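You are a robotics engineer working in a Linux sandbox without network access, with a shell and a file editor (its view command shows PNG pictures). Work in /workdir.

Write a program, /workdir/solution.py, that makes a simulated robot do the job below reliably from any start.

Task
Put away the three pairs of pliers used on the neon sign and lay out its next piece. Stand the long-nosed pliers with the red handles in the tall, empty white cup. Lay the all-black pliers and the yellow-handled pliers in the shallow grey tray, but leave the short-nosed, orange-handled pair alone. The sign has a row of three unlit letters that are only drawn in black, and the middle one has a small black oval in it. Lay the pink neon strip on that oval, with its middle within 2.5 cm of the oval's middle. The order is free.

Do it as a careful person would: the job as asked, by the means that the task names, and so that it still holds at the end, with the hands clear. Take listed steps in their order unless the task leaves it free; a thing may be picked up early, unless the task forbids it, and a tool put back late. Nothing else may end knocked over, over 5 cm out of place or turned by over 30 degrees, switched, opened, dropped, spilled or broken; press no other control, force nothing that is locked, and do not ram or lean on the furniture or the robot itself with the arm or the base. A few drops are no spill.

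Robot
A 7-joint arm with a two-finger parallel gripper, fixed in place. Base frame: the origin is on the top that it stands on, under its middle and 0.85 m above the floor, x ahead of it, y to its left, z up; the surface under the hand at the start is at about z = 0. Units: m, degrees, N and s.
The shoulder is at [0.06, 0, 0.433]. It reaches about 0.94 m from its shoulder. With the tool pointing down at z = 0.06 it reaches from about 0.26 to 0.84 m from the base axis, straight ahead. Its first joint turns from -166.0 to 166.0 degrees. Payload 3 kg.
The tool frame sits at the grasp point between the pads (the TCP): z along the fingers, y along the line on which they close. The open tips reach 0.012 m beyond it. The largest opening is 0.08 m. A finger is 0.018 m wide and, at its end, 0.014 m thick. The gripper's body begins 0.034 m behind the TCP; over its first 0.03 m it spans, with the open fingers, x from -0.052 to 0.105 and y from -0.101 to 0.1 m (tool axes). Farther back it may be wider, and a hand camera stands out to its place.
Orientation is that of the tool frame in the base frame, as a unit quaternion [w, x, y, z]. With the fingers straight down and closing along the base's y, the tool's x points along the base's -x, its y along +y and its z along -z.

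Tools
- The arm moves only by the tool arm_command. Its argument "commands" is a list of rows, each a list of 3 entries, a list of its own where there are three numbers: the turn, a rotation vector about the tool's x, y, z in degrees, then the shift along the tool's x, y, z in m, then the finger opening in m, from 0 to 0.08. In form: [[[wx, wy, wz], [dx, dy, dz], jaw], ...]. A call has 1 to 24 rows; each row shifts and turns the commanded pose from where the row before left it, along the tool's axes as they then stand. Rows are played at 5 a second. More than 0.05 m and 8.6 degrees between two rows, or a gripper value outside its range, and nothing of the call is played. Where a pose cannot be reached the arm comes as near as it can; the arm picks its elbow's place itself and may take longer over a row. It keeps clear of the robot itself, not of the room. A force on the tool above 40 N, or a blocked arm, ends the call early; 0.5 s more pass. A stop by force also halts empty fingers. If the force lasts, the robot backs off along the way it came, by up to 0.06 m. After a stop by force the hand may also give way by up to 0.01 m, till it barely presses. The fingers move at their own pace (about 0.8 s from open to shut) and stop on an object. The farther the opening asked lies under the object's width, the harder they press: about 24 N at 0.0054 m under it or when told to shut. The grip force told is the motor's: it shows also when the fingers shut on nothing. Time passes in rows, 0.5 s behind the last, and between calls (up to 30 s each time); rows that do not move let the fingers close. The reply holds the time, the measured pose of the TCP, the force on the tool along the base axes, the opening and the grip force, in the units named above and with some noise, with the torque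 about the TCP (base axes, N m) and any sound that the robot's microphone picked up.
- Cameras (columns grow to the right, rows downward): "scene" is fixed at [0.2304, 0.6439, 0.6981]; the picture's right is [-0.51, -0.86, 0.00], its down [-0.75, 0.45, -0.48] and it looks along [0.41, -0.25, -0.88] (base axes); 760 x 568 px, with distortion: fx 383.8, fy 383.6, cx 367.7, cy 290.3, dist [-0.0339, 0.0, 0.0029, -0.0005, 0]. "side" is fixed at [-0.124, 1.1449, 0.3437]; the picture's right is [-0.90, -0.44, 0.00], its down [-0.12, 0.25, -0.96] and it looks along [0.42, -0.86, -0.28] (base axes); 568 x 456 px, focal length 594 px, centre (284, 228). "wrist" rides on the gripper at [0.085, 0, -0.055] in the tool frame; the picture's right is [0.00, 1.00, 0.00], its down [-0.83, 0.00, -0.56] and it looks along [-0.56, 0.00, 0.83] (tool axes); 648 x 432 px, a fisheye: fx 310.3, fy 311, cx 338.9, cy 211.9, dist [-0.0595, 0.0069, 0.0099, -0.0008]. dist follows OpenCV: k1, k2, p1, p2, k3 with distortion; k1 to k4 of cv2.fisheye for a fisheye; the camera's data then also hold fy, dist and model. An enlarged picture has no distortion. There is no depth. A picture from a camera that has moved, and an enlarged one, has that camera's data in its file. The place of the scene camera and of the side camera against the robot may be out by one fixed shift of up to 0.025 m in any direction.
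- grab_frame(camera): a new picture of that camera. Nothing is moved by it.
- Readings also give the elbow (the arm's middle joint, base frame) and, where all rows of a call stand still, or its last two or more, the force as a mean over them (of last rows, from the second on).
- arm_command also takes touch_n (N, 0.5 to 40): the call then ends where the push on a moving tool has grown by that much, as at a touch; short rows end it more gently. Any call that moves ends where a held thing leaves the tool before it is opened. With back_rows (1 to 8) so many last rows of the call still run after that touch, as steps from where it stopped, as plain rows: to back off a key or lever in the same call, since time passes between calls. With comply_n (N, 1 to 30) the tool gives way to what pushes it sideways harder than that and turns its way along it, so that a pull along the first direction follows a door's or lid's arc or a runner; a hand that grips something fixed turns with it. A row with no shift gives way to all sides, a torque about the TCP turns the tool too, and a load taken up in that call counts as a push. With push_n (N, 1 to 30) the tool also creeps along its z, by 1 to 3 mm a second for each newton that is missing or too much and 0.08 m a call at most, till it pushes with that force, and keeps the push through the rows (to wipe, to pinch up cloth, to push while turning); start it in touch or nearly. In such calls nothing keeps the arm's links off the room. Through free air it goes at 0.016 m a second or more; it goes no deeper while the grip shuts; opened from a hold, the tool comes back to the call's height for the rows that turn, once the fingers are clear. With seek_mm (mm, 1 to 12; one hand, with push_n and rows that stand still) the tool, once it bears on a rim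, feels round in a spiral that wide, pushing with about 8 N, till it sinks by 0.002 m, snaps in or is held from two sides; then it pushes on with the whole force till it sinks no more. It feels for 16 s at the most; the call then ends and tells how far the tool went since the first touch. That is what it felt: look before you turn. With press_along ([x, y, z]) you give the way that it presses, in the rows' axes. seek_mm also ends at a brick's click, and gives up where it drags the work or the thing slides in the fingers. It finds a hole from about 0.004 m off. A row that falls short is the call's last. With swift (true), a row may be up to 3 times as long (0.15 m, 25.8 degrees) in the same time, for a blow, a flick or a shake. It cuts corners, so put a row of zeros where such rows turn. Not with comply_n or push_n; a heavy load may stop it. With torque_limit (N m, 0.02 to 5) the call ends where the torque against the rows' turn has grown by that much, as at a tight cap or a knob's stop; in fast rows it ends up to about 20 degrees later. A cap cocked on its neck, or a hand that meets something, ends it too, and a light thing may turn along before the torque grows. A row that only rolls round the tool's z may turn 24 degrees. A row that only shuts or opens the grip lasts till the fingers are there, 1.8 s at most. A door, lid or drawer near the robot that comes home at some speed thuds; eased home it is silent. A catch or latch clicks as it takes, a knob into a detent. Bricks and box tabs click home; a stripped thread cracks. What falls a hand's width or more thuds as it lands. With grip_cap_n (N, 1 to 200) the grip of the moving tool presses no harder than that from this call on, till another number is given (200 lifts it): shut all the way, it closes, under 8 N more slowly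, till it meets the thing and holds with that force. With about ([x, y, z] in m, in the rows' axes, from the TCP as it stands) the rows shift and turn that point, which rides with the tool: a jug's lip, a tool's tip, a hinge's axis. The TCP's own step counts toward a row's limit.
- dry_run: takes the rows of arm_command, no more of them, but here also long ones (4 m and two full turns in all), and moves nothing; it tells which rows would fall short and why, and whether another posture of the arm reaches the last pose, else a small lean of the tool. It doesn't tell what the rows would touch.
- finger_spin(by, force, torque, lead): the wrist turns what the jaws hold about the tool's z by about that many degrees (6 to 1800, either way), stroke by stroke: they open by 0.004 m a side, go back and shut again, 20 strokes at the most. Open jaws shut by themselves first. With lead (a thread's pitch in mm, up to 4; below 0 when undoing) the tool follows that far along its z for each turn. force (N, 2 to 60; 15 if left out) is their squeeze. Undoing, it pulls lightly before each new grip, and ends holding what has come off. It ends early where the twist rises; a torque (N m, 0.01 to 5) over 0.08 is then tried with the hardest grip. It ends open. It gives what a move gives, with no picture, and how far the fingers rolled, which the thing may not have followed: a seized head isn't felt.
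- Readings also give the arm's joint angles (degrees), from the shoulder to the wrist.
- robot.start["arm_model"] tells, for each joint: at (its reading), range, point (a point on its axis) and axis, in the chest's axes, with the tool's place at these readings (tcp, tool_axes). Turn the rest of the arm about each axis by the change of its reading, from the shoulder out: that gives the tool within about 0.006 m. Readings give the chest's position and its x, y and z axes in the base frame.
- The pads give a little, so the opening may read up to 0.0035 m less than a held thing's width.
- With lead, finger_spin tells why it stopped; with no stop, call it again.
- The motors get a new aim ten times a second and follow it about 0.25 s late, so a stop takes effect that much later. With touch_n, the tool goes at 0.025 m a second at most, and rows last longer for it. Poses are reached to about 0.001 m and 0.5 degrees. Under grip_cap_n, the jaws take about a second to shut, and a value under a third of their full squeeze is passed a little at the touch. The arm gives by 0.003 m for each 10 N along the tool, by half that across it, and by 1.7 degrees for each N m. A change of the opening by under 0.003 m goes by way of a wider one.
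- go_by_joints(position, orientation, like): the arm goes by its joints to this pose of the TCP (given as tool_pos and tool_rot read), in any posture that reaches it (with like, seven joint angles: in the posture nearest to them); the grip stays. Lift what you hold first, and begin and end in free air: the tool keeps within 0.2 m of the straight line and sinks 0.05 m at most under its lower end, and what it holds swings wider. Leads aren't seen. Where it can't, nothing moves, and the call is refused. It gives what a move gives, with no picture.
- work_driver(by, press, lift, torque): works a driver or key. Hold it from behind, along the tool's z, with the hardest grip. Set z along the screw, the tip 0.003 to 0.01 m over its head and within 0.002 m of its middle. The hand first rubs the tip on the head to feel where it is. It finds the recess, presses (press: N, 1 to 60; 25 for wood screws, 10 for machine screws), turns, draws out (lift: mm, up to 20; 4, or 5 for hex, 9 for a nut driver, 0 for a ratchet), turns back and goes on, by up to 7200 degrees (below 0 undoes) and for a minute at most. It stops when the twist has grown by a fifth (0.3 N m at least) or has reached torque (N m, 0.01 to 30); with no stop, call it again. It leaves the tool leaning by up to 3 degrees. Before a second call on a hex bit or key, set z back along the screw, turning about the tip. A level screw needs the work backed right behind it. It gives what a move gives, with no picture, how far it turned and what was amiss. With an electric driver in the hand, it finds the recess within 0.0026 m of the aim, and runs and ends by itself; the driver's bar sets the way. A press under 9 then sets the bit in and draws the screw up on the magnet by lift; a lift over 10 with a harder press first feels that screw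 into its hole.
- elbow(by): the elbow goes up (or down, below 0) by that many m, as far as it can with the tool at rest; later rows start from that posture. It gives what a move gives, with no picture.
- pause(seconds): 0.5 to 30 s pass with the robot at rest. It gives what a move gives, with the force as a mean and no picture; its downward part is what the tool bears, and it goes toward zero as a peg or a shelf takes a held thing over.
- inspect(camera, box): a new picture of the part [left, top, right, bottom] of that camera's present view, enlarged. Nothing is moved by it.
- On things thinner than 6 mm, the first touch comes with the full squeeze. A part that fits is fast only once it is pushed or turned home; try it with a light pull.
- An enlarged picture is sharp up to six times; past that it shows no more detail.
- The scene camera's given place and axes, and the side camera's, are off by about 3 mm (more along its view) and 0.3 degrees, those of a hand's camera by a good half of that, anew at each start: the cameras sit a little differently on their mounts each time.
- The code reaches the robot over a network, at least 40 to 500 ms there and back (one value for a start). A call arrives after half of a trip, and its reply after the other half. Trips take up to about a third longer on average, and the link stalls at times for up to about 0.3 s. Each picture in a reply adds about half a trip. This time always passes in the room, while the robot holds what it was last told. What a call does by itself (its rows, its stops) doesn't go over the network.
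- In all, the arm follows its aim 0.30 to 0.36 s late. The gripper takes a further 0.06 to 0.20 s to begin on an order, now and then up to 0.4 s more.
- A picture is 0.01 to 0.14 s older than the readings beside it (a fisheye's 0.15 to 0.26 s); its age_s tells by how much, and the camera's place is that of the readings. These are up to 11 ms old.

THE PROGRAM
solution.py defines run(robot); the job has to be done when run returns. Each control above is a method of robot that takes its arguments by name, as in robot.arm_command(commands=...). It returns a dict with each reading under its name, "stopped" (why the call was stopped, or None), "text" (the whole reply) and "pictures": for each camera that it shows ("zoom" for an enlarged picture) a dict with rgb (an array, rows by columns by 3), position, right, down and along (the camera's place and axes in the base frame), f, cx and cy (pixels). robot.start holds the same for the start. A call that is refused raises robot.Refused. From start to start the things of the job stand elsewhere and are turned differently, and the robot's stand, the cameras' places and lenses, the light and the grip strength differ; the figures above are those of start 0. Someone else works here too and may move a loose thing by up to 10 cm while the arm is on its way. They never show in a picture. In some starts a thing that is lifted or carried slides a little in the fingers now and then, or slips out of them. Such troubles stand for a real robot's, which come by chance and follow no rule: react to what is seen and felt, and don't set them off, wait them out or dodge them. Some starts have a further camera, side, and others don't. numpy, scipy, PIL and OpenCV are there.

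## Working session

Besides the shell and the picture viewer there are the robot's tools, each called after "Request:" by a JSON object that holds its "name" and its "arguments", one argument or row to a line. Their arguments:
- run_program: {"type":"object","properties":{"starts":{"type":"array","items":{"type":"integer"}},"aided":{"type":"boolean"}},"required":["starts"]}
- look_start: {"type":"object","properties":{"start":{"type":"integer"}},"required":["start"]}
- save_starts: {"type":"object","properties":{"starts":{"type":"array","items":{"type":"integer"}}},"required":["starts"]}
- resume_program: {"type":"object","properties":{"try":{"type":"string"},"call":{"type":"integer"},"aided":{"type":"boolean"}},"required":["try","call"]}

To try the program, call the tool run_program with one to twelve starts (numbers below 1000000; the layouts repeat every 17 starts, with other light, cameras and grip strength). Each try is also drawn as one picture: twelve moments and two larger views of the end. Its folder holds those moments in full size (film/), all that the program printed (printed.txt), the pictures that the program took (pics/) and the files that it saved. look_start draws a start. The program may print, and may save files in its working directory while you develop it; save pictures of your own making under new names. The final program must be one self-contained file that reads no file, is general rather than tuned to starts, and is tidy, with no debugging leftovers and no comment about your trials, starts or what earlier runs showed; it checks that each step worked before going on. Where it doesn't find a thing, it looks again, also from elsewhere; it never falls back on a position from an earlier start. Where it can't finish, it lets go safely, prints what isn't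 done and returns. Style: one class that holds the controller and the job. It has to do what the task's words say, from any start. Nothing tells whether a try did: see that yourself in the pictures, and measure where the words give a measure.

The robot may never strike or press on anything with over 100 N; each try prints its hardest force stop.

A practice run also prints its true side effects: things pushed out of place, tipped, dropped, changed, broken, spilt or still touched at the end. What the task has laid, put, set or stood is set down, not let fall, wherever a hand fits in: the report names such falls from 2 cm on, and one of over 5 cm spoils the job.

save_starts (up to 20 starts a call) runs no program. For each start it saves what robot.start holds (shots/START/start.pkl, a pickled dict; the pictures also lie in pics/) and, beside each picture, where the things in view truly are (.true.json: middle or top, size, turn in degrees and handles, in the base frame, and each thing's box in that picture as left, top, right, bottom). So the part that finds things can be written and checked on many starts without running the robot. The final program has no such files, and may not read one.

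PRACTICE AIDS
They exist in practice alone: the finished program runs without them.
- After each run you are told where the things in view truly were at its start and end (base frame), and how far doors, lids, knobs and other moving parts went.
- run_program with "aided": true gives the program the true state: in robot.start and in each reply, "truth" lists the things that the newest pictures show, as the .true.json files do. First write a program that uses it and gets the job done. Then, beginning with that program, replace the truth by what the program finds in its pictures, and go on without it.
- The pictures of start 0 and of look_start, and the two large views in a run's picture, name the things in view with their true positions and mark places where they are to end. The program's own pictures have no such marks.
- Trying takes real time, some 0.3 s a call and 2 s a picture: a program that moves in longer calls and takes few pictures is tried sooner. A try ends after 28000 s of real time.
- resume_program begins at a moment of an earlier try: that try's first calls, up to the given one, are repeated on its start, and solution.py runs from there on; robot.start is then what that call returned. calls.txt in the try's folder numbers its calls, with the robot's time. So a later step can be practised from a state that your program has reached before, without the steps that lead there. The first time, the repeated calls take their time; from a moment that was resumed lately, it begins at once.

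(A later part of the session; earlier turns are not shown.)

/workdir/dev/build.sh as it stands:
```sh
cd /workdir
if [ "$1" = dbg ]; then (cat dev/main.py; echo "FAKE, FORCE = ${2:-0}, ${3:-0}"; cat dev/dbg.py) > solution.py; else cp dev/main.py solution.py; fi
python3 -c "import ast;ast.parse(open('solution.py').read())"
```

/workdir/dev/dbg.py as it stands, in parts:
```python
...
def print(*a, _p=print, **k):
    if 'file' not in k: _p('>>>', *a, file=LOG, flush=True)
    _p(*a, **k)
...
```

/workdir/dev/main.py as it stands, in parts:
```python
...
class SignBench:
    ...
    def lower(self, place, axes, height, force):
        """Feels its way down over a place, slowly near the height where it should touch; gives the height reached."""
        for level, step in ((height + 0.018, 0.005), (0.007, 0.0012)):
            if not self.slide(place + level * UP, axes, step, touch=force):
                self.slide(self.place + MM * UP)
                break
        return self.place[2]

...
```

Request:
{"name": "run_program", "arguments": {
  "starts": [141,139,137],
  "aided": true
}}

```text
start 141: the program ran to its end; ended at 473 s after 219 calls; force stops 0; side effects: none; picture: runs/021_start141/film.png
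truly, at the start (base frame, m): long nose pliers middle [0.322, -0.314, 0.009], turned -149.0 degrees; white pen cup top [0.348, 0.387, 0.004], turned 135.0 degrees; black side pliers middle [0.368, -0.379, 0.009], turned 42.0 degrees; tray for cut strokes top [0.751, 0.168, 0.003], turned 45.0 degrees; yellow and black pliers middle [0.353, -0.465, 0.009], turned 68.0 degrees; pink neon piece middle [0.512, -0.049, 0.01], turned 45.0 degrees; upper letter outline top [0.479, -0.207, 0.004], turned 45.0 degrees; neon sign middle [0.564, -0.315, 0.008], turned 45.0 degrees; segment middle [0.589, -0.357, 0.01], turned to 0.0 degrees (shut -60.0, open 60.0); segment middle [0.581, -0.363, 0.01], turned to 0.0 degrees (shut -60.0, open 60.0); moving handle of the long nose pliers middle [0.348, -0.317, 0.009], turned to 0.0 degrees (shut 0.0, open 32.0); segment middle [0.574, -0.37, 0.01], turned to 0.0 degrees (shut -60.0, open 60.0); longer bendable neon piece middle [0.564, -0.377, 0.01], turned 39.0 degrees; moving handle of the black side pliers middle [0.356, -0.365, 0.009], turned to 0.0 degrees (shut 0.0, open 32.0); glue bottle middle [0.46, -0.46, 0.044], turned 65.0 degrees; length of soft neon flex middle [0.301, 0.038, 0.005]
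truly, at the end (base frame, m): long nose pliers middle [0.343, 0.367, 0.087], turned 73.0 degrees; white pen cup top [0.348, 0.387, 0.004], turned 135.0 degrees; black side pliers middle [0.754, 0.135, 0.009], turned -16.0 degrees; tray for cut strokes top [0.751, 0.168, 0.003], turned 45.0 degrees; yellow and black pliers middle [0.72, 0.228, 0.009], turned 24.0 degrees; pink neon piece middle [0.47, -0.225, 0.01], turned -72.0 degrees; upper letter outline top [0.479, -0.207, 0.004], turned 45.0 degrees; moving handle of the long nose pliers middle [0.366, 0.39, 0.103], turned to 28.0 degrees (shut 0.0, open 32.0)
truly, parts that move: segment turns from -60 (shut) to 60 (open) degrees: 0 at the start, 0 to 0 on the way, 0 at the end; segment turns from -60 (shut) to 60 (open) degrees: 0 at the start, 0 to 0 on the way, 0 at the end; moving handle of the long nose pliers turns from 0 (shut) to 32 (open) degrees: 0 at the start, 0 to 28 on the way, 28 at the end; segment turns from -60 (shut) to 60 (open) degrees: 0 at the start, 0 to 0 on the way, 0 at the end; moving handle of the black side pliers turns from 0 (shut) to 32 (open) degrees: 0 at the start, 0 to 0.1 on the way, 0 at the end; moving handle of the yellow and black pliers turns from 0 (shut) to 32 (open) degrees: -0 at the start, -0 to -0 on the way, 0 at the end; segment turns from -60 (shut) to 60 (open) degrees: -0 at the start, -0 to -0 on the way, -0 at the end; segment turns from -60 (shut) to 60 (open) degrees: -0 at the start, -0 to -0 on the way, -0 at the end
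black pliers into the tray: it slipped out of the fingers
red pliers into the cup: it slipped out of the fingers
pink strip onto the oval: it slipped out of the fingers
All done.

start 139: the program ran to its end; ended at 364 s after 181 calls; force stops 0; side effects: none; picture: runs/021_start139/film.png
truly, at the start (base frame, m): long nose pliers middle [0.45, 0.056, 0.009], turned -104.0 degrees; white pen cup top [0.015, 0.635, 0.004], turned 35.0 degrees; black side pliers middle [0.528, 0.043, 0.009], turned 87.0 degrees; tray for cut strokes top [0.412, 0.7, 0.003], turned 90.0 degrees; yellow and black pliers middle [0.578, -0.029, 0.009], turned 113.0 degrees; pink neon piece middle [0.397, 0.378, 0.01], turned 90.0 degrees; upper letter outline top [0.485, 0.243, 0.004], turned 90.0 degrees; length of soft neon flex middle [0.186, 0.29, 0.005]; solder reel middle [0.198, -0.006, 0.016], turned -80.0 degrees; moving handle of the long nose pliers middle [0.471, 0.072, 0.009], turned to 0.0 degrees (shut 0.0, open 32.0)
truly, at the end (base frame, m): long nose pliers middle [0.032, 0.626, 0.087], turned 169.0 degrees; white pen cup top [0.015, 0.634, 0.004], turned 36.0 degrees; black side pliers middle [0.439, 0.678, 0.009], turned -150.0 degrees; tray for cut strokes top [0.412, 0.7, 0.003], turned 90.0 degrees; yellow and black pliers middle [0.364, 0.697, 0.009], turned 65.0 degrees; pink neon piece middle [0.494, 0.216, 0.01], turned 33.0 degrees; upper letter outline top [0.485, 0.243, 0.004], turned 90.0 degrees; moving handle of the long nose pliers middle [0.039, 0.644, 0.106], turned to 5.9 degrees (shut 0.0, open 32.0); marker pen middle [0.23, 0.85, 0.009], turned 170.0 degrees
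truly, parts that move: moving handle of the long nose pliers turns from 0 (shut) to 32 (open) degrees: 0 at the start, 0 to 6.1 on the way, 5.9 at the end; moving handle of the black side pliers turns from 0 (shut) to 32 (open) degrees: 0 at the start, 0 to 0 on the way, 0 at the end; segment turns from -60 (shut) to 60 (open) degrees: 0 at the start, 0 to 0 on the way, 0 at the end; segment turns from -60 (shut) to 60 (open) degrees: 0 at the start, 0 to 0 on the way, 0 at the end; moving handle of the yellow and black pliers turns from 0 (shut) to 32 (open) degrees: -0 at the start, -0 to -0 on the way, -0 at the end; segment turns from -60 (shut) to 60 (open) degrees: 0 at the start, 0 to 0 on the way, 0 at the end; segment turns from -60 (shut) to 60 (open) degrees: -0 at the start, -0 to -0 on the way, -0 at the end; segment turns from -60 (shut) to 60 (open) degrees: -0 at the start, -0 to -0 on the way, -0 at the end
red pliers into the cup: it slipped out of the fingers
All done.

start 137: the program ran to its end; ended at 354 s after 159 calls; force stops 0; side effects: none; picture: runs/021_start137/film.png
truly, at the start (base frame, m): long nose pliers middle [0.45, 0.056, 0.009], turned -104.0 degrees; white pen cup top [0.123, 0.628, 0.004], turned 19.0 degrees; black side pliers middle [0.528, 0.043, 0.009], turned 87.0 degrees; tray for cut strokes top [0.413, 0.7, 0.003], turned 90.0 degrees; yellow and black pliers middle [0.578, -0.029, 0.009], turned 113.0 degrees; pink neon piece middle [0.397, 0.378, 0.01], turned 90.0 degrees; upper letter outline top [0.485, 0.242, 0.004], turned 90.0 degrees; length of soft neon flex middle [0.186, 0.289, 0.005]
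truly, at the end (base frame, m): long nose pliers middle [0.117, 0.62, 0.082], turned -21.0 degrees; white pen cup top [0.127, 0.625, 0.004], turned 19.0 degrees; black side pliers middle [0.43, 0.68, 0.009], turned -151.0 degrees; tray for cut strokes top [0.412, 0.7, 0.003], turned 90.0 degrees; yellow and black pliers middle [0.354, 0.705, 0.009], turned 62.0 degrees; pink neon piece middle [0.489, 0.219, 0.01], turned 33.0 degrees; upper letter outline top [0.485, 0.242, 0.004], turned 90.0 degrees; moving handle of the long nose pliers middle [0.114, 0.639, 0.1], turned to 0.3 degrees (shut 0.0, open 32.0); moving handle of the yellow and black pliers middle [0.334, 0.709, 0.009], turned to -0.0 degrees (shut 0.0, open 32.0); marker pen middle [0.23, 0.85, 0.009], turned 170.0 degrees
truly, parts that move: moving handle of the black side pliers turns from 0 (shut) to 32 (open) degrees: 0 at the start, 0 to 0 on the way, 0 at the end; moving handle of the long nose pliers turns from 0 (shut) to 32 (open) degrees: 0 at the start, 0 to 0.3 on the way, 0.3 at the end; moving handle of the yellow and black pliers turns from 0 (shut) to 32 (open) degrees: -0 at the start, -0 to -0 on the way, -0 at the end; segment turns from -60 (shut) to 60 (open) degrees: 0 at the start, 0 to 0 on the way, 0 at the end; segment turns from -60 (shut) to 60 (open) degrees: 0 at the start, 0 to 0 on the way, 0 at the end; segment turns from -60 (shut) to 60 (open) degrees: 0 at the start, 0 to 0 on the way, 0 at the end; segment turns from -60 (shut) to 60 (open) degrees: -0 at the start, -0 to -0 on the way, -0 at the end; segment turns from -60 (shut) to 60 (open) degrees: -0 at the start, -0 to -0 on the way, -0 at the end
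All done.
```

```bash
cd /workdir; sh dev/build.sh; md5sum solution.py runs/020_start141/solution.py; ls runs | tail -5; grep -n "TOUCH\|>>>\|GRASP\|stop" runs/021_start141/log.txt | cut -c1-170
```

```text
b6e6f0b9e05148610192c9493dd0bc08  solution.py
b6e6f0b9e05148610192c9493dd0bc08  runs/020_start141/solution.py
020_start140
020_start141
021_start137
021_start139
021_start141
40:   GRASP black [-0.05, 0.0, 0.0, 0.0, 0.0413, 0.0517, 0.017, 0.0]
47:   GRASP black [-0.05, 0.0, 0.0, 0.0, 0.0413, 0.052, 0.017, 0.0]
50:#26 arm t=79.8 [0.3714, -0.3682, 0.0163] w 0.052  stopped in row 19: TOUCH F[-0.8, -0.8, 0.5] 
58:#32 arm t=91.0 [0.6968, 0.0449, 0.057] w 0.0 g26.5 stopped in row 18: the held thing left the tool F[0.1, -0.2, 0.7] 
60:>>> black pliers into the tray: it slipped out of the fingers
67:   GRASP black [-0.05, 0.0, 0.0, 0.0, 0.0413, 0.0514, 0.017, 0.0]
74:   GRASP black [-0.05, 0.0, 0.0, 0.0, 0.0413, 0.0513, 0.017, 0.0]
77:#45 arm t=124.4 [0.6033, -0.0795, 0.0165] w 0.0508  stopped in row 19: TOUCH F[-0.7, -0.5, 0.6] 
91:#55 arm t=142.9 [0.77, 0.1375, 0.0175] w 0.0361 g41.4 stopped in row 19: TOUCH F[0.8, -0.5, -2.2] 
110:   GRASP yellow [-0.037, 0.0, 0.0, 0.0, 0.0496, 0.0596, 0.017, 0.0]
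117:   GRASP yellow [-0.032, 0.0, 0.0, 0.0, 0.0489, 0.0605, 0.017, 0.0]
120:#77 arm t=191.9 [0.348, -0.4591, 0.0164] w 0.0614  stopped in row 18: TOUCH F[0.4, 0.8, -0.1] 
135:#87 arm t=213.3 [0.7259, 0.2338, 0.0189] w 0.0414 g33.3 stopped in row 17: TOUCH F[-0.5, -0.3, 1.0] 
158:   GRASP red [-0.087, 0.0, 180.0, 25.0, 0.0455, 0.0562, 0.017, 0.0]
165:   GRASP red [-0.087, 0.0, 180.0, 25.0, 0.0455, 0.0581, 0.017, 0.0]
168:#112 arm t=265.0 [0.382, -0.2818, 0.019] w 0.0581  stopped in row 17: TOUCH F[0.5, 0.4, 0.4] 
176:#118 arm t=273.5 [0.3761, -0.1641, 0.125] w 0.0 g28.5 stopped in row 8: the held thing left the tool F[0.2, -0.7, -0.6] 
178:>>> red pliers into the cup: it slipped out of the fingers
190:   GRASP red [-0.087, 0.0, 180.0, 25.0, 0.0455, 0.0567, 0.017, 0.0]
197:   GRASP red [-0.087, 0.0, 180.0, 25.0, 0.0455, 0.0584, 0.017, 0.0]
200:#135 arm t=313.0 [0.39, -0.2775, 0.019] w 0.0587  stopped in row 19: TOUCH F[0.2, -0.1, 0.1] 
221:#149 arm t=340.8 [0.358, 0.3767, 0.1633] w 0.0401 g40.4 stopped in row 12: TOUCH F[0.7, 0.9, 0.2] 
242:   GRASP pink [0.0, -0.0018, 0.0, 0.0, 0.0085, 0.0185, 0.017, 0.0]
249:   GRASP pink [0.0, -0.0018, 0.0, 0.0, 0.0085, 0.0185, 0.017, 0.0]
252:#171 arm t=388.3 [0.5158, -0.0473, 0.0164] w 0.018  stopped in row 20: TOUCH F[1.1, 0.5, 0.9] 
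261:#177 arm t=398.0 [0.4771, -0.2084, 0.0595] w 0.0 g31.6 stopped in row 14: the held thing left the tool F[0.4, 0.5, 0.3] 
263:>>> pink strip onto the oval: it slipped out of the fingers
269:   GRASP pink [0.012, -0.0013, 0.0, 0.0, 0.009, 0.019, 0.017, 0.0]
276:   GRASP pink [0.0, -0.0018, 0.0, 0.0, 0.0085, 0.0185, 0.017, 0.0]
279:#190 arm t=426.9 [0.4968, -0.1355, 0.0165] w 0.0183  stopped in row 17: TOUCH F[0.6, -0.1, -0.5] 
294:#200 arm t=444.9 [0.4696, -0.2294, 0.0183] w 0.0076 g41.3 stopped in row 17: TOUCH F[0.1, 0.9, -0.1] 
325:>>> All done.
```

```bash
cd /workdir; grep -h "TOUCH" runs/021_*/log.txt runs/019_*/log.txt | python3 -c "
import sys,re,json
r=[]
for l in sys.stdin:
    p=json.loads(re.search(r'(\[.*?\])',l)[1]); f=json.loads(re.search(r'F(\[.*?\])',l)[1])
    r.append((round(sum(x*x for x in f)**.5,1),p,l.split()[0]))
r.sort(reverse=True); print(len(r)); [print(x) for x in r[:15]]"; grep -h -i "40 N\|above" runs/01[6-9]_*/log.txt runs/021_*/log.txt | head; grep -n -B6 -A3 "above" runs/016_start104/log.txt | cut -c1-200 | head -30
```

```text
87
(2.7, [0.4227, 0.6676, 0.0166], '#36')
(2.5, [0.345, 0.735, 0.018], '#37')
(2.4, [0.77, 0.1375, 0.0175], '#55')
(2.2, [0.3718, 0.7078, 0.0178], '#54')
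(2.2, [0.3466, -0.46, 0.0164], '#58')
(2.1, [0.4366, 0.0773, 0.018], '#116')
(2.1, [0.4252, 0.6695, 0.0179], '#36')
(2.0, [0.4259, 0.6661, 0.0181], '#36')
(1.9, [0.5003, 0.2195, 0.0236], '#163')
(1.8, [0.4222, 0.6688, 0.018], '#36')
(1.7, [0.5232, 0.0541, 0.0162], '#26')
(1.6, [0.4766, 0.1305, 0.019], '#117')
(1.6, [0.4455, 0.0744, 0.0198], '#125')
(1.6, [0.3605, 0.7032, 0.0184], '#68')
(1.6, [0.1739, 0.6855, 0.1586], '#160')
#58 arm t=145.4 [0.5721, -0.0345, 0.0165] w 0.06  stopped in row 17: the force on the tool passed its limit at 40 N (the readings are from a F[-0.4, 0.5, 1.1] 
```

```bash
cd /workdir; cat > solution.py <<'E'
def run(robot):
    print(robot.start["text"][:700])
E
```

```text
(no output)
```

Request:
{"name": "resume_program", "arguments": {
  "try": "020_start141",
  "call": 68
}}

```text
start 141: the program ran to its end; ended at 171 s after 0 calls; force stops 1, the hardest at 40 N; side effects: pliers yellow is still touched; pliers yellow arm is still touched; picture: runs/022_start141/film.png
truly, at the start (base frame, m): long nose pliers middle [0.322, -0.314, 0.009], turned -149.0 degrees; white pen cup top [0.348, 0.387, 0.004], turned 135.0 degrees; black side pliers middle [0.368, -0.379, 0.009], turned 42.0 degrees; tray for cut strokes top [0.751, 0.168, 0.003], turned 45.0 degrees; yellow and black pliers middle [0.353, -0.465, 0.009], turned 68.0 degrees; pink neon piece middle [0.512, -0.049, 0.01], turned 45.0 degrees; upper letter outline top [0.479, -0.207, 0.004], turned 45.0 degrees; neon sign middle [0.564, -0.315, 0.008], turned 45.0 degrees; segment middle [0.589, -0.357, 0.01], turned to 0.0 degrees (shut -60.0, open 60.0); segment middle [0.581, -0.363, 0.01], turned to 0.0 degrees (shut -60.0, open 60.0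); moving handle of the long nose pliers middle [0.348, -0.317, 0.009], turned to 0.0 degrees (shut 0.0, open 32.0); segment middle [0.574, -0.37, 0.01], turned to 0.0 degrees (shut -60.0, open 60.0); longer bendable neon piece middle [0.564, -0.377, 0.01], turned 39.0 degrees; moving handle of the black side pliers middle [0.356, -0.365, 0.009], turned to 0.0 degrees (shut 0.0, open 32.0); glue bottle middle [0.46, -0.46, 0.044], turned 65.0 degrees; length of soft neon flex middle [0.301, 0.038, 0.005]
truly, at the end (base frame, m): long nose pliers middle [0.322, -0.314, 0.009], turned -149.0 degrees; white pen cup top [0.348, 0.387, 0.004], turned 135.0 degrees; black side pliers middle [0.754, 0.136, 0.009], turned -16.0 degrees; tray for cut strokes top [0.751, 0.168, 0.003], turned 45.0 degrees; yellow and black pliers middle [0.721, 0.226, 0.009], turned 18.0 degrees; pink neon piece middle [0.512, -0.049, 0.01], turned 45.0 degrees; upper letter outline top [0.479, -0.207, 0.004], turned 45.0 degrees; moving handle of the yellow and black pliers middle [0.71, 0.243, 0.009], turned to -0.0 degrees (shut 0.0, open 32.0); moving handle of the black side pliers middle [0.759, 0.154, 0.009], turned to 0.0 degrees (shut 0.0, open 32.0); marker pen middle [0.728, 0.403, 0.009], turned 125.0 degrees; glue cap middle [0.94, 0.049, 0.017], turned 45.0 degrees; sponge middle [0.806, 0.509, 0.016]; insulating tape middle [0.997, 0.332, 0.01], turned 45.0 degrees; dish for end caps top [1.061, 0.184, 0.004], turned 45.0 degrees; tape measure middle [1.068, 0.417, 0.033], turned 65.0 degrees; neon flex coil middle [0.866, -0.132, 0.039], turned 45.0 degrees
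truly, parts that move: segment turns from -60 (shut) to 60 (open) degrees: 0 at the start, 0 to 0 on the way, 0 at the end; segment turns from -60 (shut) to 60 (open) degrees: 0 at the start, 0 to 0 on the way, 0 at the end; moving handle of the long nose pliers turns from 0 (shut) to 32 (open) degrees: 0 at the start, 0 to 0 on the way, 0 at the end; segment turns from -60 (shut) to 60 (open) degrees: 0 at the start, 0 to 0 on the way, 0 at the end; moving handle of the black side pliers turns from 0 (shut) to 32 (open) degrees: 0 at the start, 0 to 0 on the way, 0 at the end; moving handle of the yellow and black pliers turns from 0 (shut) to 32 (open) degrees: -0 at the start, -0 to -0 on the way, -0 at the end; segment turns from -60 (shut) to 60 (open) degrees: -0 at the start, -0 to -0 on the way, -0 at the end; segment turns from -60 (shut) to 60 (open) degrees: -0 at the start, -0 to -0 on the way, -0 at the end
time_s: 170.5
tool_pos: [0.7235, 0.2321, 0.0191]
tool_rot: [0.086, -0.129, 0.988, 0.012]
force: [0.6, -0.4, 0.7]
torque: [-0.01, 0.03, 0.01]
width: 0.0425
grip_force: 40.0
joint angles: [32.8, 65.0, -13.7, 85.9, 28.2, 22.1, -12.5]
elbow: [0.3379, 0.1577, 0.4964]
joints allow a turn about the tool's z of: [150.0, -240.0]
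chest position: [0.0001, 0.0001, 0.4331]
chest axes: [[1.0, 0.0, 0.0], [0.0, 1.0, 0.0], [0.0, 0.0, 1.0]]
stops so far: 1, the hardest at 40 N
stopped in row 14: the force on the tool changed by as much as was asked; the commanded pose now lies on the row's line, as far along as the tool got
```

Request:
{"name": "resume_program", "arguments": {
  "try": "020_start141",
  "call": 36
}}

```text
start 141: the program ran to its end; ended at 102 s after 0 calls; force stops 1, the hardest at 40 N; side effects: pliers black is still touched; pliers black arm is still touched; picture: runs/023_start141/film.png
truly, at the start (base frame, m): long nose pliers middle [0.322, -0.314, 0.009], turned -149.0 degrees; white pen cup top [0.348, 0.387, 0.004], turned 135.0 degrees; black side pliers middle [0.368, -0.379, 0.009], turned 42.0 degrees; tray for cut strokes top [0.751, 0.168, 0.003], turned 45.0 degrees; yellow and black pliers middle [0.353, -0.465, 0.009], turned 68.0 degrees; pink neon piece middle [0.512, -0.049, 0.01], turned 45.0 degrees; upper letter outline top [0.479, -0.207, 0.004], turned 45.0 degrees; neon sign middle [0.564, -0.315, 0.008], turned 45.0 degrees; segment middle [0.589, -0.357, 0.01], turned to 0.0 degrees (shut -60.0, open 60.0); segment middle [0.581, -0.363, 0.01], turned to 0.0 degrees (shut -60.0, open 60.0); moving handle of the long nose pliers middle [0.348, -0.317, 0.009], turned to 0.0 degrees (shut 0.0, open 32.0); segment middle [0.574, -0.37, 0.01], turned to 0.0 degrees (shut -60.0, open 60.0); longer bendable neon piece middle [0.564, -0.377, 0.01], turned 39.0 degrees; moving handle of the black side pliers middle [0.356, -0.365, 0.009], turned to 0.0 degrees (shut 0.0, open 32.0); glue bottle middle [0.46, -0.46, 0.044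], turned 65.0 degrees; length of soft neon flex middle [0.301, 0.038, 0.005]
truly, at the end (base frame, m): long nose pliers middle [0.322, -0.314, 0.009], turned -149.0 degrees; white pen cup top [0.348, 0.387, 0.004], turned 135.0 degrees; black side pliers middle [0.754, 0.135, 0.009], turned -16.0 degrees; tray for cut strokes top [0.751, 0.168, 0.003], turned 45.0 degrees; yellow and black pliers middle [0.353, -0.465, 0.009], turned 68.0 degrees; pink neon piece middle [0.512, -0.049, 0.01], turned 45.0 degrees; upper letter outline top [0.479, -0.207, 0.004], turned 45.0 degrees; moving handle of the black side pliers middle [0.759, 0.153, 0.009], turned to -0.0 degrees (shut 0.0, open 32.0); glue cap middle [0.94, 0.049, 0.017], turned 45.0 degrees; marker pen middle [0.728, 0.403, 0.009], turned 125.0 degrees; neon flex coil middle [0.866, -0.132, 0.039], turned 45.0 degrees; dish for end caps top [1.061, 0.184, 0.004], turned 45.0 degrees; insulating tape middle [0.997, 0.332, 0.01], turned 45.0 degrees; battery strip tester middle [1.089, 0.014, 0.02], turned 45.0 degrees; sponge middle [0.806, 0.509, 0.016]; tape measure middle [1.068, 0.417, 0.033], turned 65.0 degrees
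truly, parts that move: segment turns from -60 (shut) to 60 (open) degrees: 0 at the start, 0 to 0 on the way, 0 at the end; segment turns from -60 (shut) to 60 (open) degrees: 0 at the start, 0 to 0 on the way, 0 at the end; moving handle of the long nose pliers turns from 0 (shut) to 32 (open) degrees: 0 at the start, 0 to 0 on the way, 0 at the end; segment turns from -60 (shut) to 60 (open) degrees: 0 at the start, 0 to 0 on the way, 0 at the end; moving handle of the black side pliers turns from 0 (shut) to 32 (open) degrees: 0 at the start, 0 to 0 on the way, -0 at the end; moving handle of the yellow and black pliers turns from 0 (shut) to 32 (open) degrees: -0 at the start, -0 to -0 on the way, -0 at the end; segment turns from -60 (shut) to 60 (open) degrees: -0 at the start, -0 to -0 on the way, -0 at the end; segment turns from -60 (shut) to 60 (open) degrees: -0 at the start, -0 to -0 on the way, -0 at the end
time_s: 102.4
tool_pos: [0.7632, 0.1402, 0.0174]
tool_rot: [0.0, 0.131, 0.991, -0.001]
force: [0.2, -0.4, -1.8]
torque: [-0.05, -0.04, 0.02]
width: 0.0389
grip_force: 40.6
joint angles: [21.7, 69.8, -13.5, 72.1, 19.8, 40.4, 16.6]
elbow: [0.3659, 0.1027, 0.4694]
joints allow a turn about the tool's z of: [110.0, -260.0]
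chest position: [0.0001, 0.0001, 0.4331]
chest axes: [[1.0, 0.0, 0.0], [0.0, 1.0, 0.0], [0.0, 0.0, 1.0]]
stops so far: 1, the hardest at 40 N
stopped in row 21: the force on the tool changed by as much as was asked; the commanded pose now lies on the row's line, as far along as the tool got
```

Request:
{"name": "resume_program", "arguments": {
  "try": "020_start141",
  "call": 26
}}

```text
start 141: the program ran to its end; ended at 82 s after 0 calls; force stops 1, the hardest at 40 N; side effects: sign is still touched; picture: runs/024_start141/film.png
truly, at the start (base frame, m): long nose pliers middle [0.322, -0.314, 0.009], turned -149.0 degrees; white pen cup top [0.348, 0.387, 0.004], turned 135.0 degrees; black side pliers middle [0.368, -0.379, 0.009], turned 42.0 degrees; tray for cut strokes top [0.751, 0.168, 0.003], turned 45.0 degrees; yellow and black pliers middle [0.353, -0.465, 0.009], turned 68.0 degrees; pink neon piece middle [0.512, -0.049, 0.01], turned 45.0 degrees; upper letter outline top [0.479, -0.207, 0.004], turned 45.0 degrees; neon sign middle [0.564, -0.315, 0.008], turned 45.0 degrees; segment middle [0.589, -0.357, 0.01], turned to 0.0 degrees (shut -60.0, open 60.0); segment middle [0.581, -0.363, 0.01], turned to 0.0 degrees (shut -60.0, open 60.0); moving handle of the long nose pliers middle [0.348, -0.317, 0.009], turned to 0.0 degrees (shut 0.0, open 32.0); segment middle [0.574, -0.37, 0.01], turned to 0.0 degrees (shut -60.0, open 60.0); longer bendable neon piece middle [0.564, -0.377, 0.01], turned 39.0 degrees; moving handle of the black side pliers middle [0.356, -0.365, 0.009], turned to 0.0 degrees (shut 0.0, open 32.0); glue bottle middle [0.46, -0.46, 0.044], turned 65.0 degrees; length of soft neon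 flex middle [0.301, 0.038, 0.005]
truly, at the end (base frame, m): long nose pliers middle [0.322, -0.314, 0.009], turned -149.0 degrees; white pen cup top [0.348, 0.387, 0.004], turned 135.0 degrees; black side pliers middle [0.368, -0.379, 0.009], turned 42.0 degrees; tray for cut strokes top [0.751, 0.168, 0.003], turned 45.0 degrees; yellow and black pliers middle [0.353, -0.465, 0.009], turned 68.0 degrees; pink neon piece middle [0.512, -0.049, 0.01], turned 45.0 degrees; upper letter outline top [0.479, -0.207, 0.004], turned 45.0 degrees; moving handle of the black side pliers middle [0.356, -0.365, 0.009], turned to 0.0 degrees (shut 0.0, open 32.0); moving handle of the long nose pliers middle [0.348, -0.317, 0.009], turned to 0.0 degrees (shut 0.0, open 32.0); moving handle of the yellow and black pliers middle [0.333, -0.463, 0.009], turned to -0.0 degrees (shut 0.0, open 32.0); glue bottle middle [0.46, -0.46, 0.044], turned 65.0 degrees; shorter bendable neon piece middle [0.371, -0.553, 0.01], turned -55.0 degrees; segment middle [0.377, -0.561, 0.01], turned to -0.0 degrees (shut -60.0, open 60.0); longer bendable neon piece middle [0.564, -0.377, 0.01], turned 39.0 degrees; segment middle [0.382, -0.568, 0.01], turned to -0.0 degrees (shut -60.0, open 60.0); segment middle [0.387, -0.575, 0.01], turned to -0.0 degrees (shut -60.0, open 60.0)
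truly, parts that move: segment turns from -60 (shut) to 60 (open) degrees: 0 at the start, 0 to 0 on the way, 0 at the end; segment turns from -60 (shut) to 60 (open) degrees: 0 at the start, 0 to 0 on the way, 0 at the end; moving handle of the long nose pliers turns from 0 (shut) to 32 (open) degrees: 0 at the start, 0 to 0 on the way, 0 at the end; segment turns from -60 (shut) to 60 (open) degrees: 0 at the start, 0 to 0 on the way, 0 at the end; moving handle of the black side pliers turns from 0 (shut) to 32 (open) degrees: 0 at the start, 0 to 0 on the way, 0 at the end; moving handle of the yellow and black pliers turns from 0 (shut) to 32 (open) degrees: -0 at the start, -0 to -0 on the way, -0 at the end; segment turns from -60 (shut) to 60 (open) degrees: -0 at the start, -0 to -0 on the way, -0 at the end; segment turns from -60 (shut) to 60 (open) degrees: -0 at the start, -0 to -0 on the way, -0 at the end
time_s: 81.8
tool_pos: [0.3708, -0.369, 0.0163]
tool_rot: [-0.001, -0.364, 0.931, 0.0]
force: [0.5, -0.7, 0.8]
torque: [-0.04, -0.02, 0.02]
width: 0.0519
grip_force: 0.1
joint angles: [-49.9, 44.7, 0.0, 130.6, -0.5, 4.7, -92.1]
elbow: [0.2389, -0.2143, 0.6014]
joints allow a turn about the tool's z of: [260.0, -170.0]
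chest position: [0.0001, 0.0001, 0.4331]
chest axes: [[1.0, 0.0, 0.0], [0.0, 1.0, 0.0], [0.0, 0.0, 1.0]]
stops so far: 1, the hardest at 40 N
stopped in row 19: the force on the tool passed its limit at 40 N (the readings are from after the stop); the commanded pose is now the measured one
```

```bash
cd /workdir; cat > solution.py <<'E'
import numpy as np, re
def run(robot):
    rng = np.random.default_rng(0)
    r = robot.start
    jaw = 0.052
    for step in (0.0005, 0.0012, 0.0025):
        hard, zs = 0, []
        for k in range(40):
            up = 0.0165 + step * rng.uniform(4, 6) - r["tool_pos"][2]
            r = robot.arm_command(commands=[[[0, 0, 0], [0, 0, -up / 2], jaw]] * 2)
            r = robot.arm_command(commands=[[[0, 0, 0], [0, 0, step], jaw]] * 16, touch_n=4)
            hard += "limit" in (r["stopped"] or "")
            zs.append(r["tool_pos"][2])
        print(step, "hard", hard, "z", min(zs), max(zs), re.findall(r"stops so far.*", r["text"]), r["time_s"])
E
```

```text
(no output)
```

Request:
{"name": "resume_program", "arguments": {
  "try": "020_start141",
  "call": 25
}}

```text
start 141: the program ran to its end; ended at 522 s after 240 calls; force stops 3, the hardest at 40 N; side effects: sign is still touched; picture: runs/025_start141/film.png
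truly, at the start (base frame, m): long nose pliers middle [0.322, -0.314, 0.009], turned -149.0 degrees; white pen cup top [0.348, 0.387, 0.004], turned 135.0 degrees; black side pliers middle [0.368, -0.379, 0.009], turned 42.0 degrees; tray for cut strokes top [0.751, 0.168, 0.003], turned 45.0 degrees; yellow and black pliers middle [0.353, -0.465, 0.009], turned 68.0 degrees; pink neon piece middle [0.512, -0.049, 0.01], turned 45.0 degrees; upper letter outline top [0.479, -0.207, 0.004], turned 45.0 degrees; neon sign middle [0.564, -0.315, 0.008], turned 45.0 degrees; segment middle [0.589, -0.357, 0.01], turned to 0.0 degrees (shut -60.0, open 60.0); segment middle [0.581, -0.363, 0.01], turned to 0.0 degrees (shut -60.0, open 60.0); moving handle of the long nose pliers middle [0.348, -0.317, 0.009], turned to 0.0 degrees (shut 0.0, open 32.0); segment middle [0.574, -0.37, 0.01], turned to 0.0 degrees (shut -60.0, open 60.0); longer bendable neon piece middle [0.564, -0.377, 0.01], turned 39.0 degrees; moving handle of the black side pliers middle [0.356, -0.365, 0.009], turned to 0.0 degrees (shut 0.0, open 32.0); glue bottle middle [0.46, -0.46, 0.044], turned 65.0 degrees; length of soft neon flex middle [0.301, 0.038, 0.005]
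truly, at the end (base frame, m): long nose pliers middle [0.322, -0.314, 0.009], turned -149.0 degrees; white pen cup top [0.348, 0.387, 0.004], turned 135.0 degrees; black side pliers middle [0.368, -0.379, 0.009], turned 42.0 degrees; tray for cut strokes top [0.751, 0.168, 0.003], turned 45.0 degrees; yellow and black pliers middle [0.353, -0.465, 0.009], turned 68.0 degrees; pink neon piece middle [0.512, -0.049, 0.01], turned 45.0 degrees; upper letter outline top [0.479, -0.207, 0.004], turned 45.0 degrees; moving handle of the black side pliers middle [0.356, -0.365, 0.009], turned to 0.0 degrees (shut 0.0, open 32.0); moving handle of the long nose pliers middle [0.348, -0.317, 0.009], turned to 0.0 degrees (shut 0.0, open 32.0); moving handle of the yellow and black pliers middle [0.333, -0.463, 0.009], turned to -0.0 degrees (shut 0.0, open 32.0); glue bottle middle [0.46, -0.46, 0.044], turned 65.0 degrees; shorter bendable neon piece middle [0.371, -0.553, 0.01], turned -55.0 degrees; segment middle [0.377, -0.561, 0.01], turned to -0.0 degrees (shut -60.0, open 60.0); longer bendable neon piece middle [0.564, -0.377, 0.01], turned 39.0 degrees; segment middle [0.382, -0.568, 0.01], turned to -0.0 degrees (shut -60.0, open 60.0); neon sign middle [0.564, -0.315, 0.008], turned 45.0 degrees
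truly, parts that move: segment turns from -60 (shut) to 60 (open) degrees: 0 at the start, 0 to 0 on the way, 0 at the end; segment turns from -60 (shut) to 60 (open) degrees: 0 at the start, 0 to 0 on the way, 0 at the end; moving handle of the long nose pliers turns from 0 (shut) to 32 (open) degrees: 0 at the start, 0 to 0 on the way, 0 at the end; segment turns from -60 (shut) to 60 (open) degrees: 0 at the start, 0 to 0 on the way, 0 at the end; moving handle of the black side pliers turns from 0 (shut) to 32 (open) degrees: 0 at the start, 0 to 0 on the way, 0 at the end; moving handle of the yellow and black pliers turns from 0 (shut) to 32 (open) degrees: -0 at the start, -0 to -0 on the way, -0 at the end; segment turns from -60 (shut) to 60 (open) degrees: -0 at the start, -0 to -0 on the way, -0 at the end; segment turns from -60 (shut) to 60 (open) degrees: -0 at the start, -0 to -0 on the way, -0 at the end
0.0005 hard 0 z 0.0161 0.0165 [] 237.5
0.0012 hard 1 z 0.016 0.0166 ['stops so far: 1, the hardest at 40 N'] 381.4
0.0025 hard 2 z 0.0161 0.0166 ['stops so far: 3, the hardest at 40 N'] 522.3
```

```bash
cd /workdir; python3 - <<'E'
s=open('dev/main.py').read()
a='''        for level, step in ((height + 0.018, 0.005), (0.007, 0.0012)):
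'''
b='''        for level, step in ((height + 0.018, 0.005), (height + 0.004, 0.0012), (0.007, 0.0005)):
'''
if a in s: s=s.replace(a,b); open('dev/main.py','w').write(s)
E
sh dev/build.sh; diff dev/main_020.py solution.py; grep -n "self.lower(" solution.py; grep -n -A8 "def lower" solution.py; sh dev/story.sh 021_start139 | tail -75 | cut -c1-150
```

```text
311c311
<         for level, step in ((height + 0.018, 0.005), (0.007, 0.0012)):
---
>         for level, step in ((height + 0.018, 0.005), (height + 0.004, 0.0012), (0.007, 0.0005)):
804:        if self.lower(place, axes, grasp.height, 4) > 0.023 + 0.005 * min(misses, 8):
843:        if self.lower(place, axes, height, 3) > height + 0.008 + leeway:
858:                and self.lower(place, axes, height, 3) < height + 0.02):
878:            if self.lower(ground(self.place), self.axes, self.grasp.height, 3) < self.grasp.height + 0.015:
309:    def lower(self, place, axes, height, force):
310-        """Feels its way down over a place, slowly near the height where it should touch; gives the height reached."""
311-        for level, step in ((height + 0.018, 0.005), (height + 0.004, 0.0012), (0.007, 0.0005)):
312-            if not self.slide(place + level * UP, axes, step, touch=force):
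313-                self.slide(self.place + MM * UP)
314-                break
315-        return self.place[2]
316-
317-    # ---------------------------------------------------------------- shapes
#26 touch [0.5234,0.0521,0.0163]
    T black [0.53,0.043,0.009,87.0,0.0]
GAUGE black grip [0.66,0.68] slid -4.0 tip 0.0 sunk 0.0
    T black [0.441,0.68,0.044,-150.0,3.0]
GAUGE black held [0.65,0.73] slid 5.0 tip -2.0 sunk 3.0
#36 touch [0.4303,0.6654,0.0192]
    T black [0.439,0.678,0.009,-150.0,0.0]
#45 see tray:0.86@0.414,0.701,-0,g0 black:0.84@0.389,0.641,210,g0
DONE? black True
#50 see yellow:0.75@0.559,-0.002,111,g0 red:0.95@0.452,0.033,258,g0
GRASP yellow [-0.037,0.0,0.0,0.0,0.0496,0.0596,0.017,0.0]
#55 see yellow:0.7@0.561,0.003,111,g1
GRASP yellow [-0.037,0.0,0.0,0.0,0.0496,0.0603,0.017,0.0]
#58 touch [0.5748,-0.0314,0.0165]
    T yellow [0.58,-0.028,0.009,113.0,0.0]
GAUGE yellow grip [0.57,0.6] slid -2.0 tip 0.0 sunk 0.0
    T yellow [0.362,0.693,0.048,65.0,0.0]
GAUGE yellow held [0.57,0.61] slid 7.0 tip 0.0 sunk 0.0
#68 touch [0.3605,0.7032,0.0184]
    T yellow [0.363,0.698,0.009,65.0,0.0]
#77 see tray:0.86@0.414,0.701,0,g0 yellow:0.79@0.373,0.730,64,g0
DONE? yellow True
#81 see cup:0.6@0.018,0.638,0,g0
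DONE handles 0.0
DONE? red False
#85 see red:0.95@0.453,0.032,258,g0
GRASP red [-0.087,0.0,180.0,25.0,0.0455,0.0555,0.017,0.0]
#90 see red:0.96@0.454,0.034,258,g1
GRASP red [-0.087,0.0,180.0,25.0,0.0455,0.0572,0.017,0.0]
#93 touch [0.4722,0.1189,0.019]
    T red [0.453,0.054,0.009,-102.0,0.0]
GAUGE red grip [0.93,0.93] slid -1.0 tip 0.0 sunk 0.0
#99 arm t=217.6 [0.2772, 0.349, 0.1706] w 0.0 g14.6 stopped in row 13: the held thing left the tool F[-0.5, -0.2, -0.2] 
>>> red pliers into the cup: it slipped out of the fingers
    T red [0.361,0.167,0.009,-88.0,0.0]
#104 see cup:0.6@0.017,0.638,0,g0
DONE handles 0.0
DONE? red False
#108 see red:0.95@0.372,0.145,275,g0 pink:0.89@0.398,0.380,89,g0
GRASP red [-0.087,0.0,180.0,25.0,0.0455,0.0555,0.017,0.0]
#113 see red:0.96@0.371,0.147,274,g1
GRASP red [-0.087,0.0,180.0,25.0,0.0455,0.0566,0.017,0.0]
#116 touch [0.3637,0.2336,0.019]
    T red [0.363,0.166,0.009,-86.0,0.0]
GAUGE red grip [0.93,0.93] slid -1.0 tip 0.0 sunk 0.0
GAUGE red held [0.95,0.95] slid 0.0 tip 0.0 sunk 0.0
RIM 0.74
#130 touch [0.0326,0.6357,0.1579]
    T red [0.032,0.626,0.087,169.0,105.0]
#139 see cup:0.58@0.018,0.636,0,g0
DONE handles 0.098
DONE? red True
#144 see pink:0.91@0.398,0.380,90,g0
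GRASP pink [0.0,-0.0018,0.0,0.0,0.0085,0.0185,0.017,0.0]
#149 see pink:0.94@0.399,0.382,90,g0
GRASP pink [0.0,-0.0018,0.0,0.0,0.0085,0.0185,0.017,0.0]
#152 touch [0.3993,0.3816,0.0164]
    T pink [0.398,0.378,0.01,94.0,0.0]
GAUGE pink grip [0.93,0.94] slid -1.0 tip 0.0 sunk 0.0
    T pink [0.493,0.217,0.051,34.0,0.0]
GAUGE pink held [0.91,0.88] slid 1.0 tip 0.0 sunk 0.0
#162 touch [0.498,0.2166,0.0176]
    T pink [0.494,0.216,0.01,33.0,0.0]
#171 see letter:0.85@0.497,0.220,89,g0 pink:0.89@0.497,0.216,33,g0
DONE? pink True
#174 see letter:0.85@0.497,0.220,89,g0 pink:0.89@0.497,0.216,33,g0
DONE? pink True
#178 see tray:0.86@0.414,0.701,-0,g0 black:0.84@0.389,0.640,210,g0
DONE? black True
#178 see yellow:0.8@0.373,0.730,64,g0
DONE? yellow True
#181 see cup:0.58@0.018,0.636,0,g0
DONE handles 0.098
DONE? red True
>>> All done.
```

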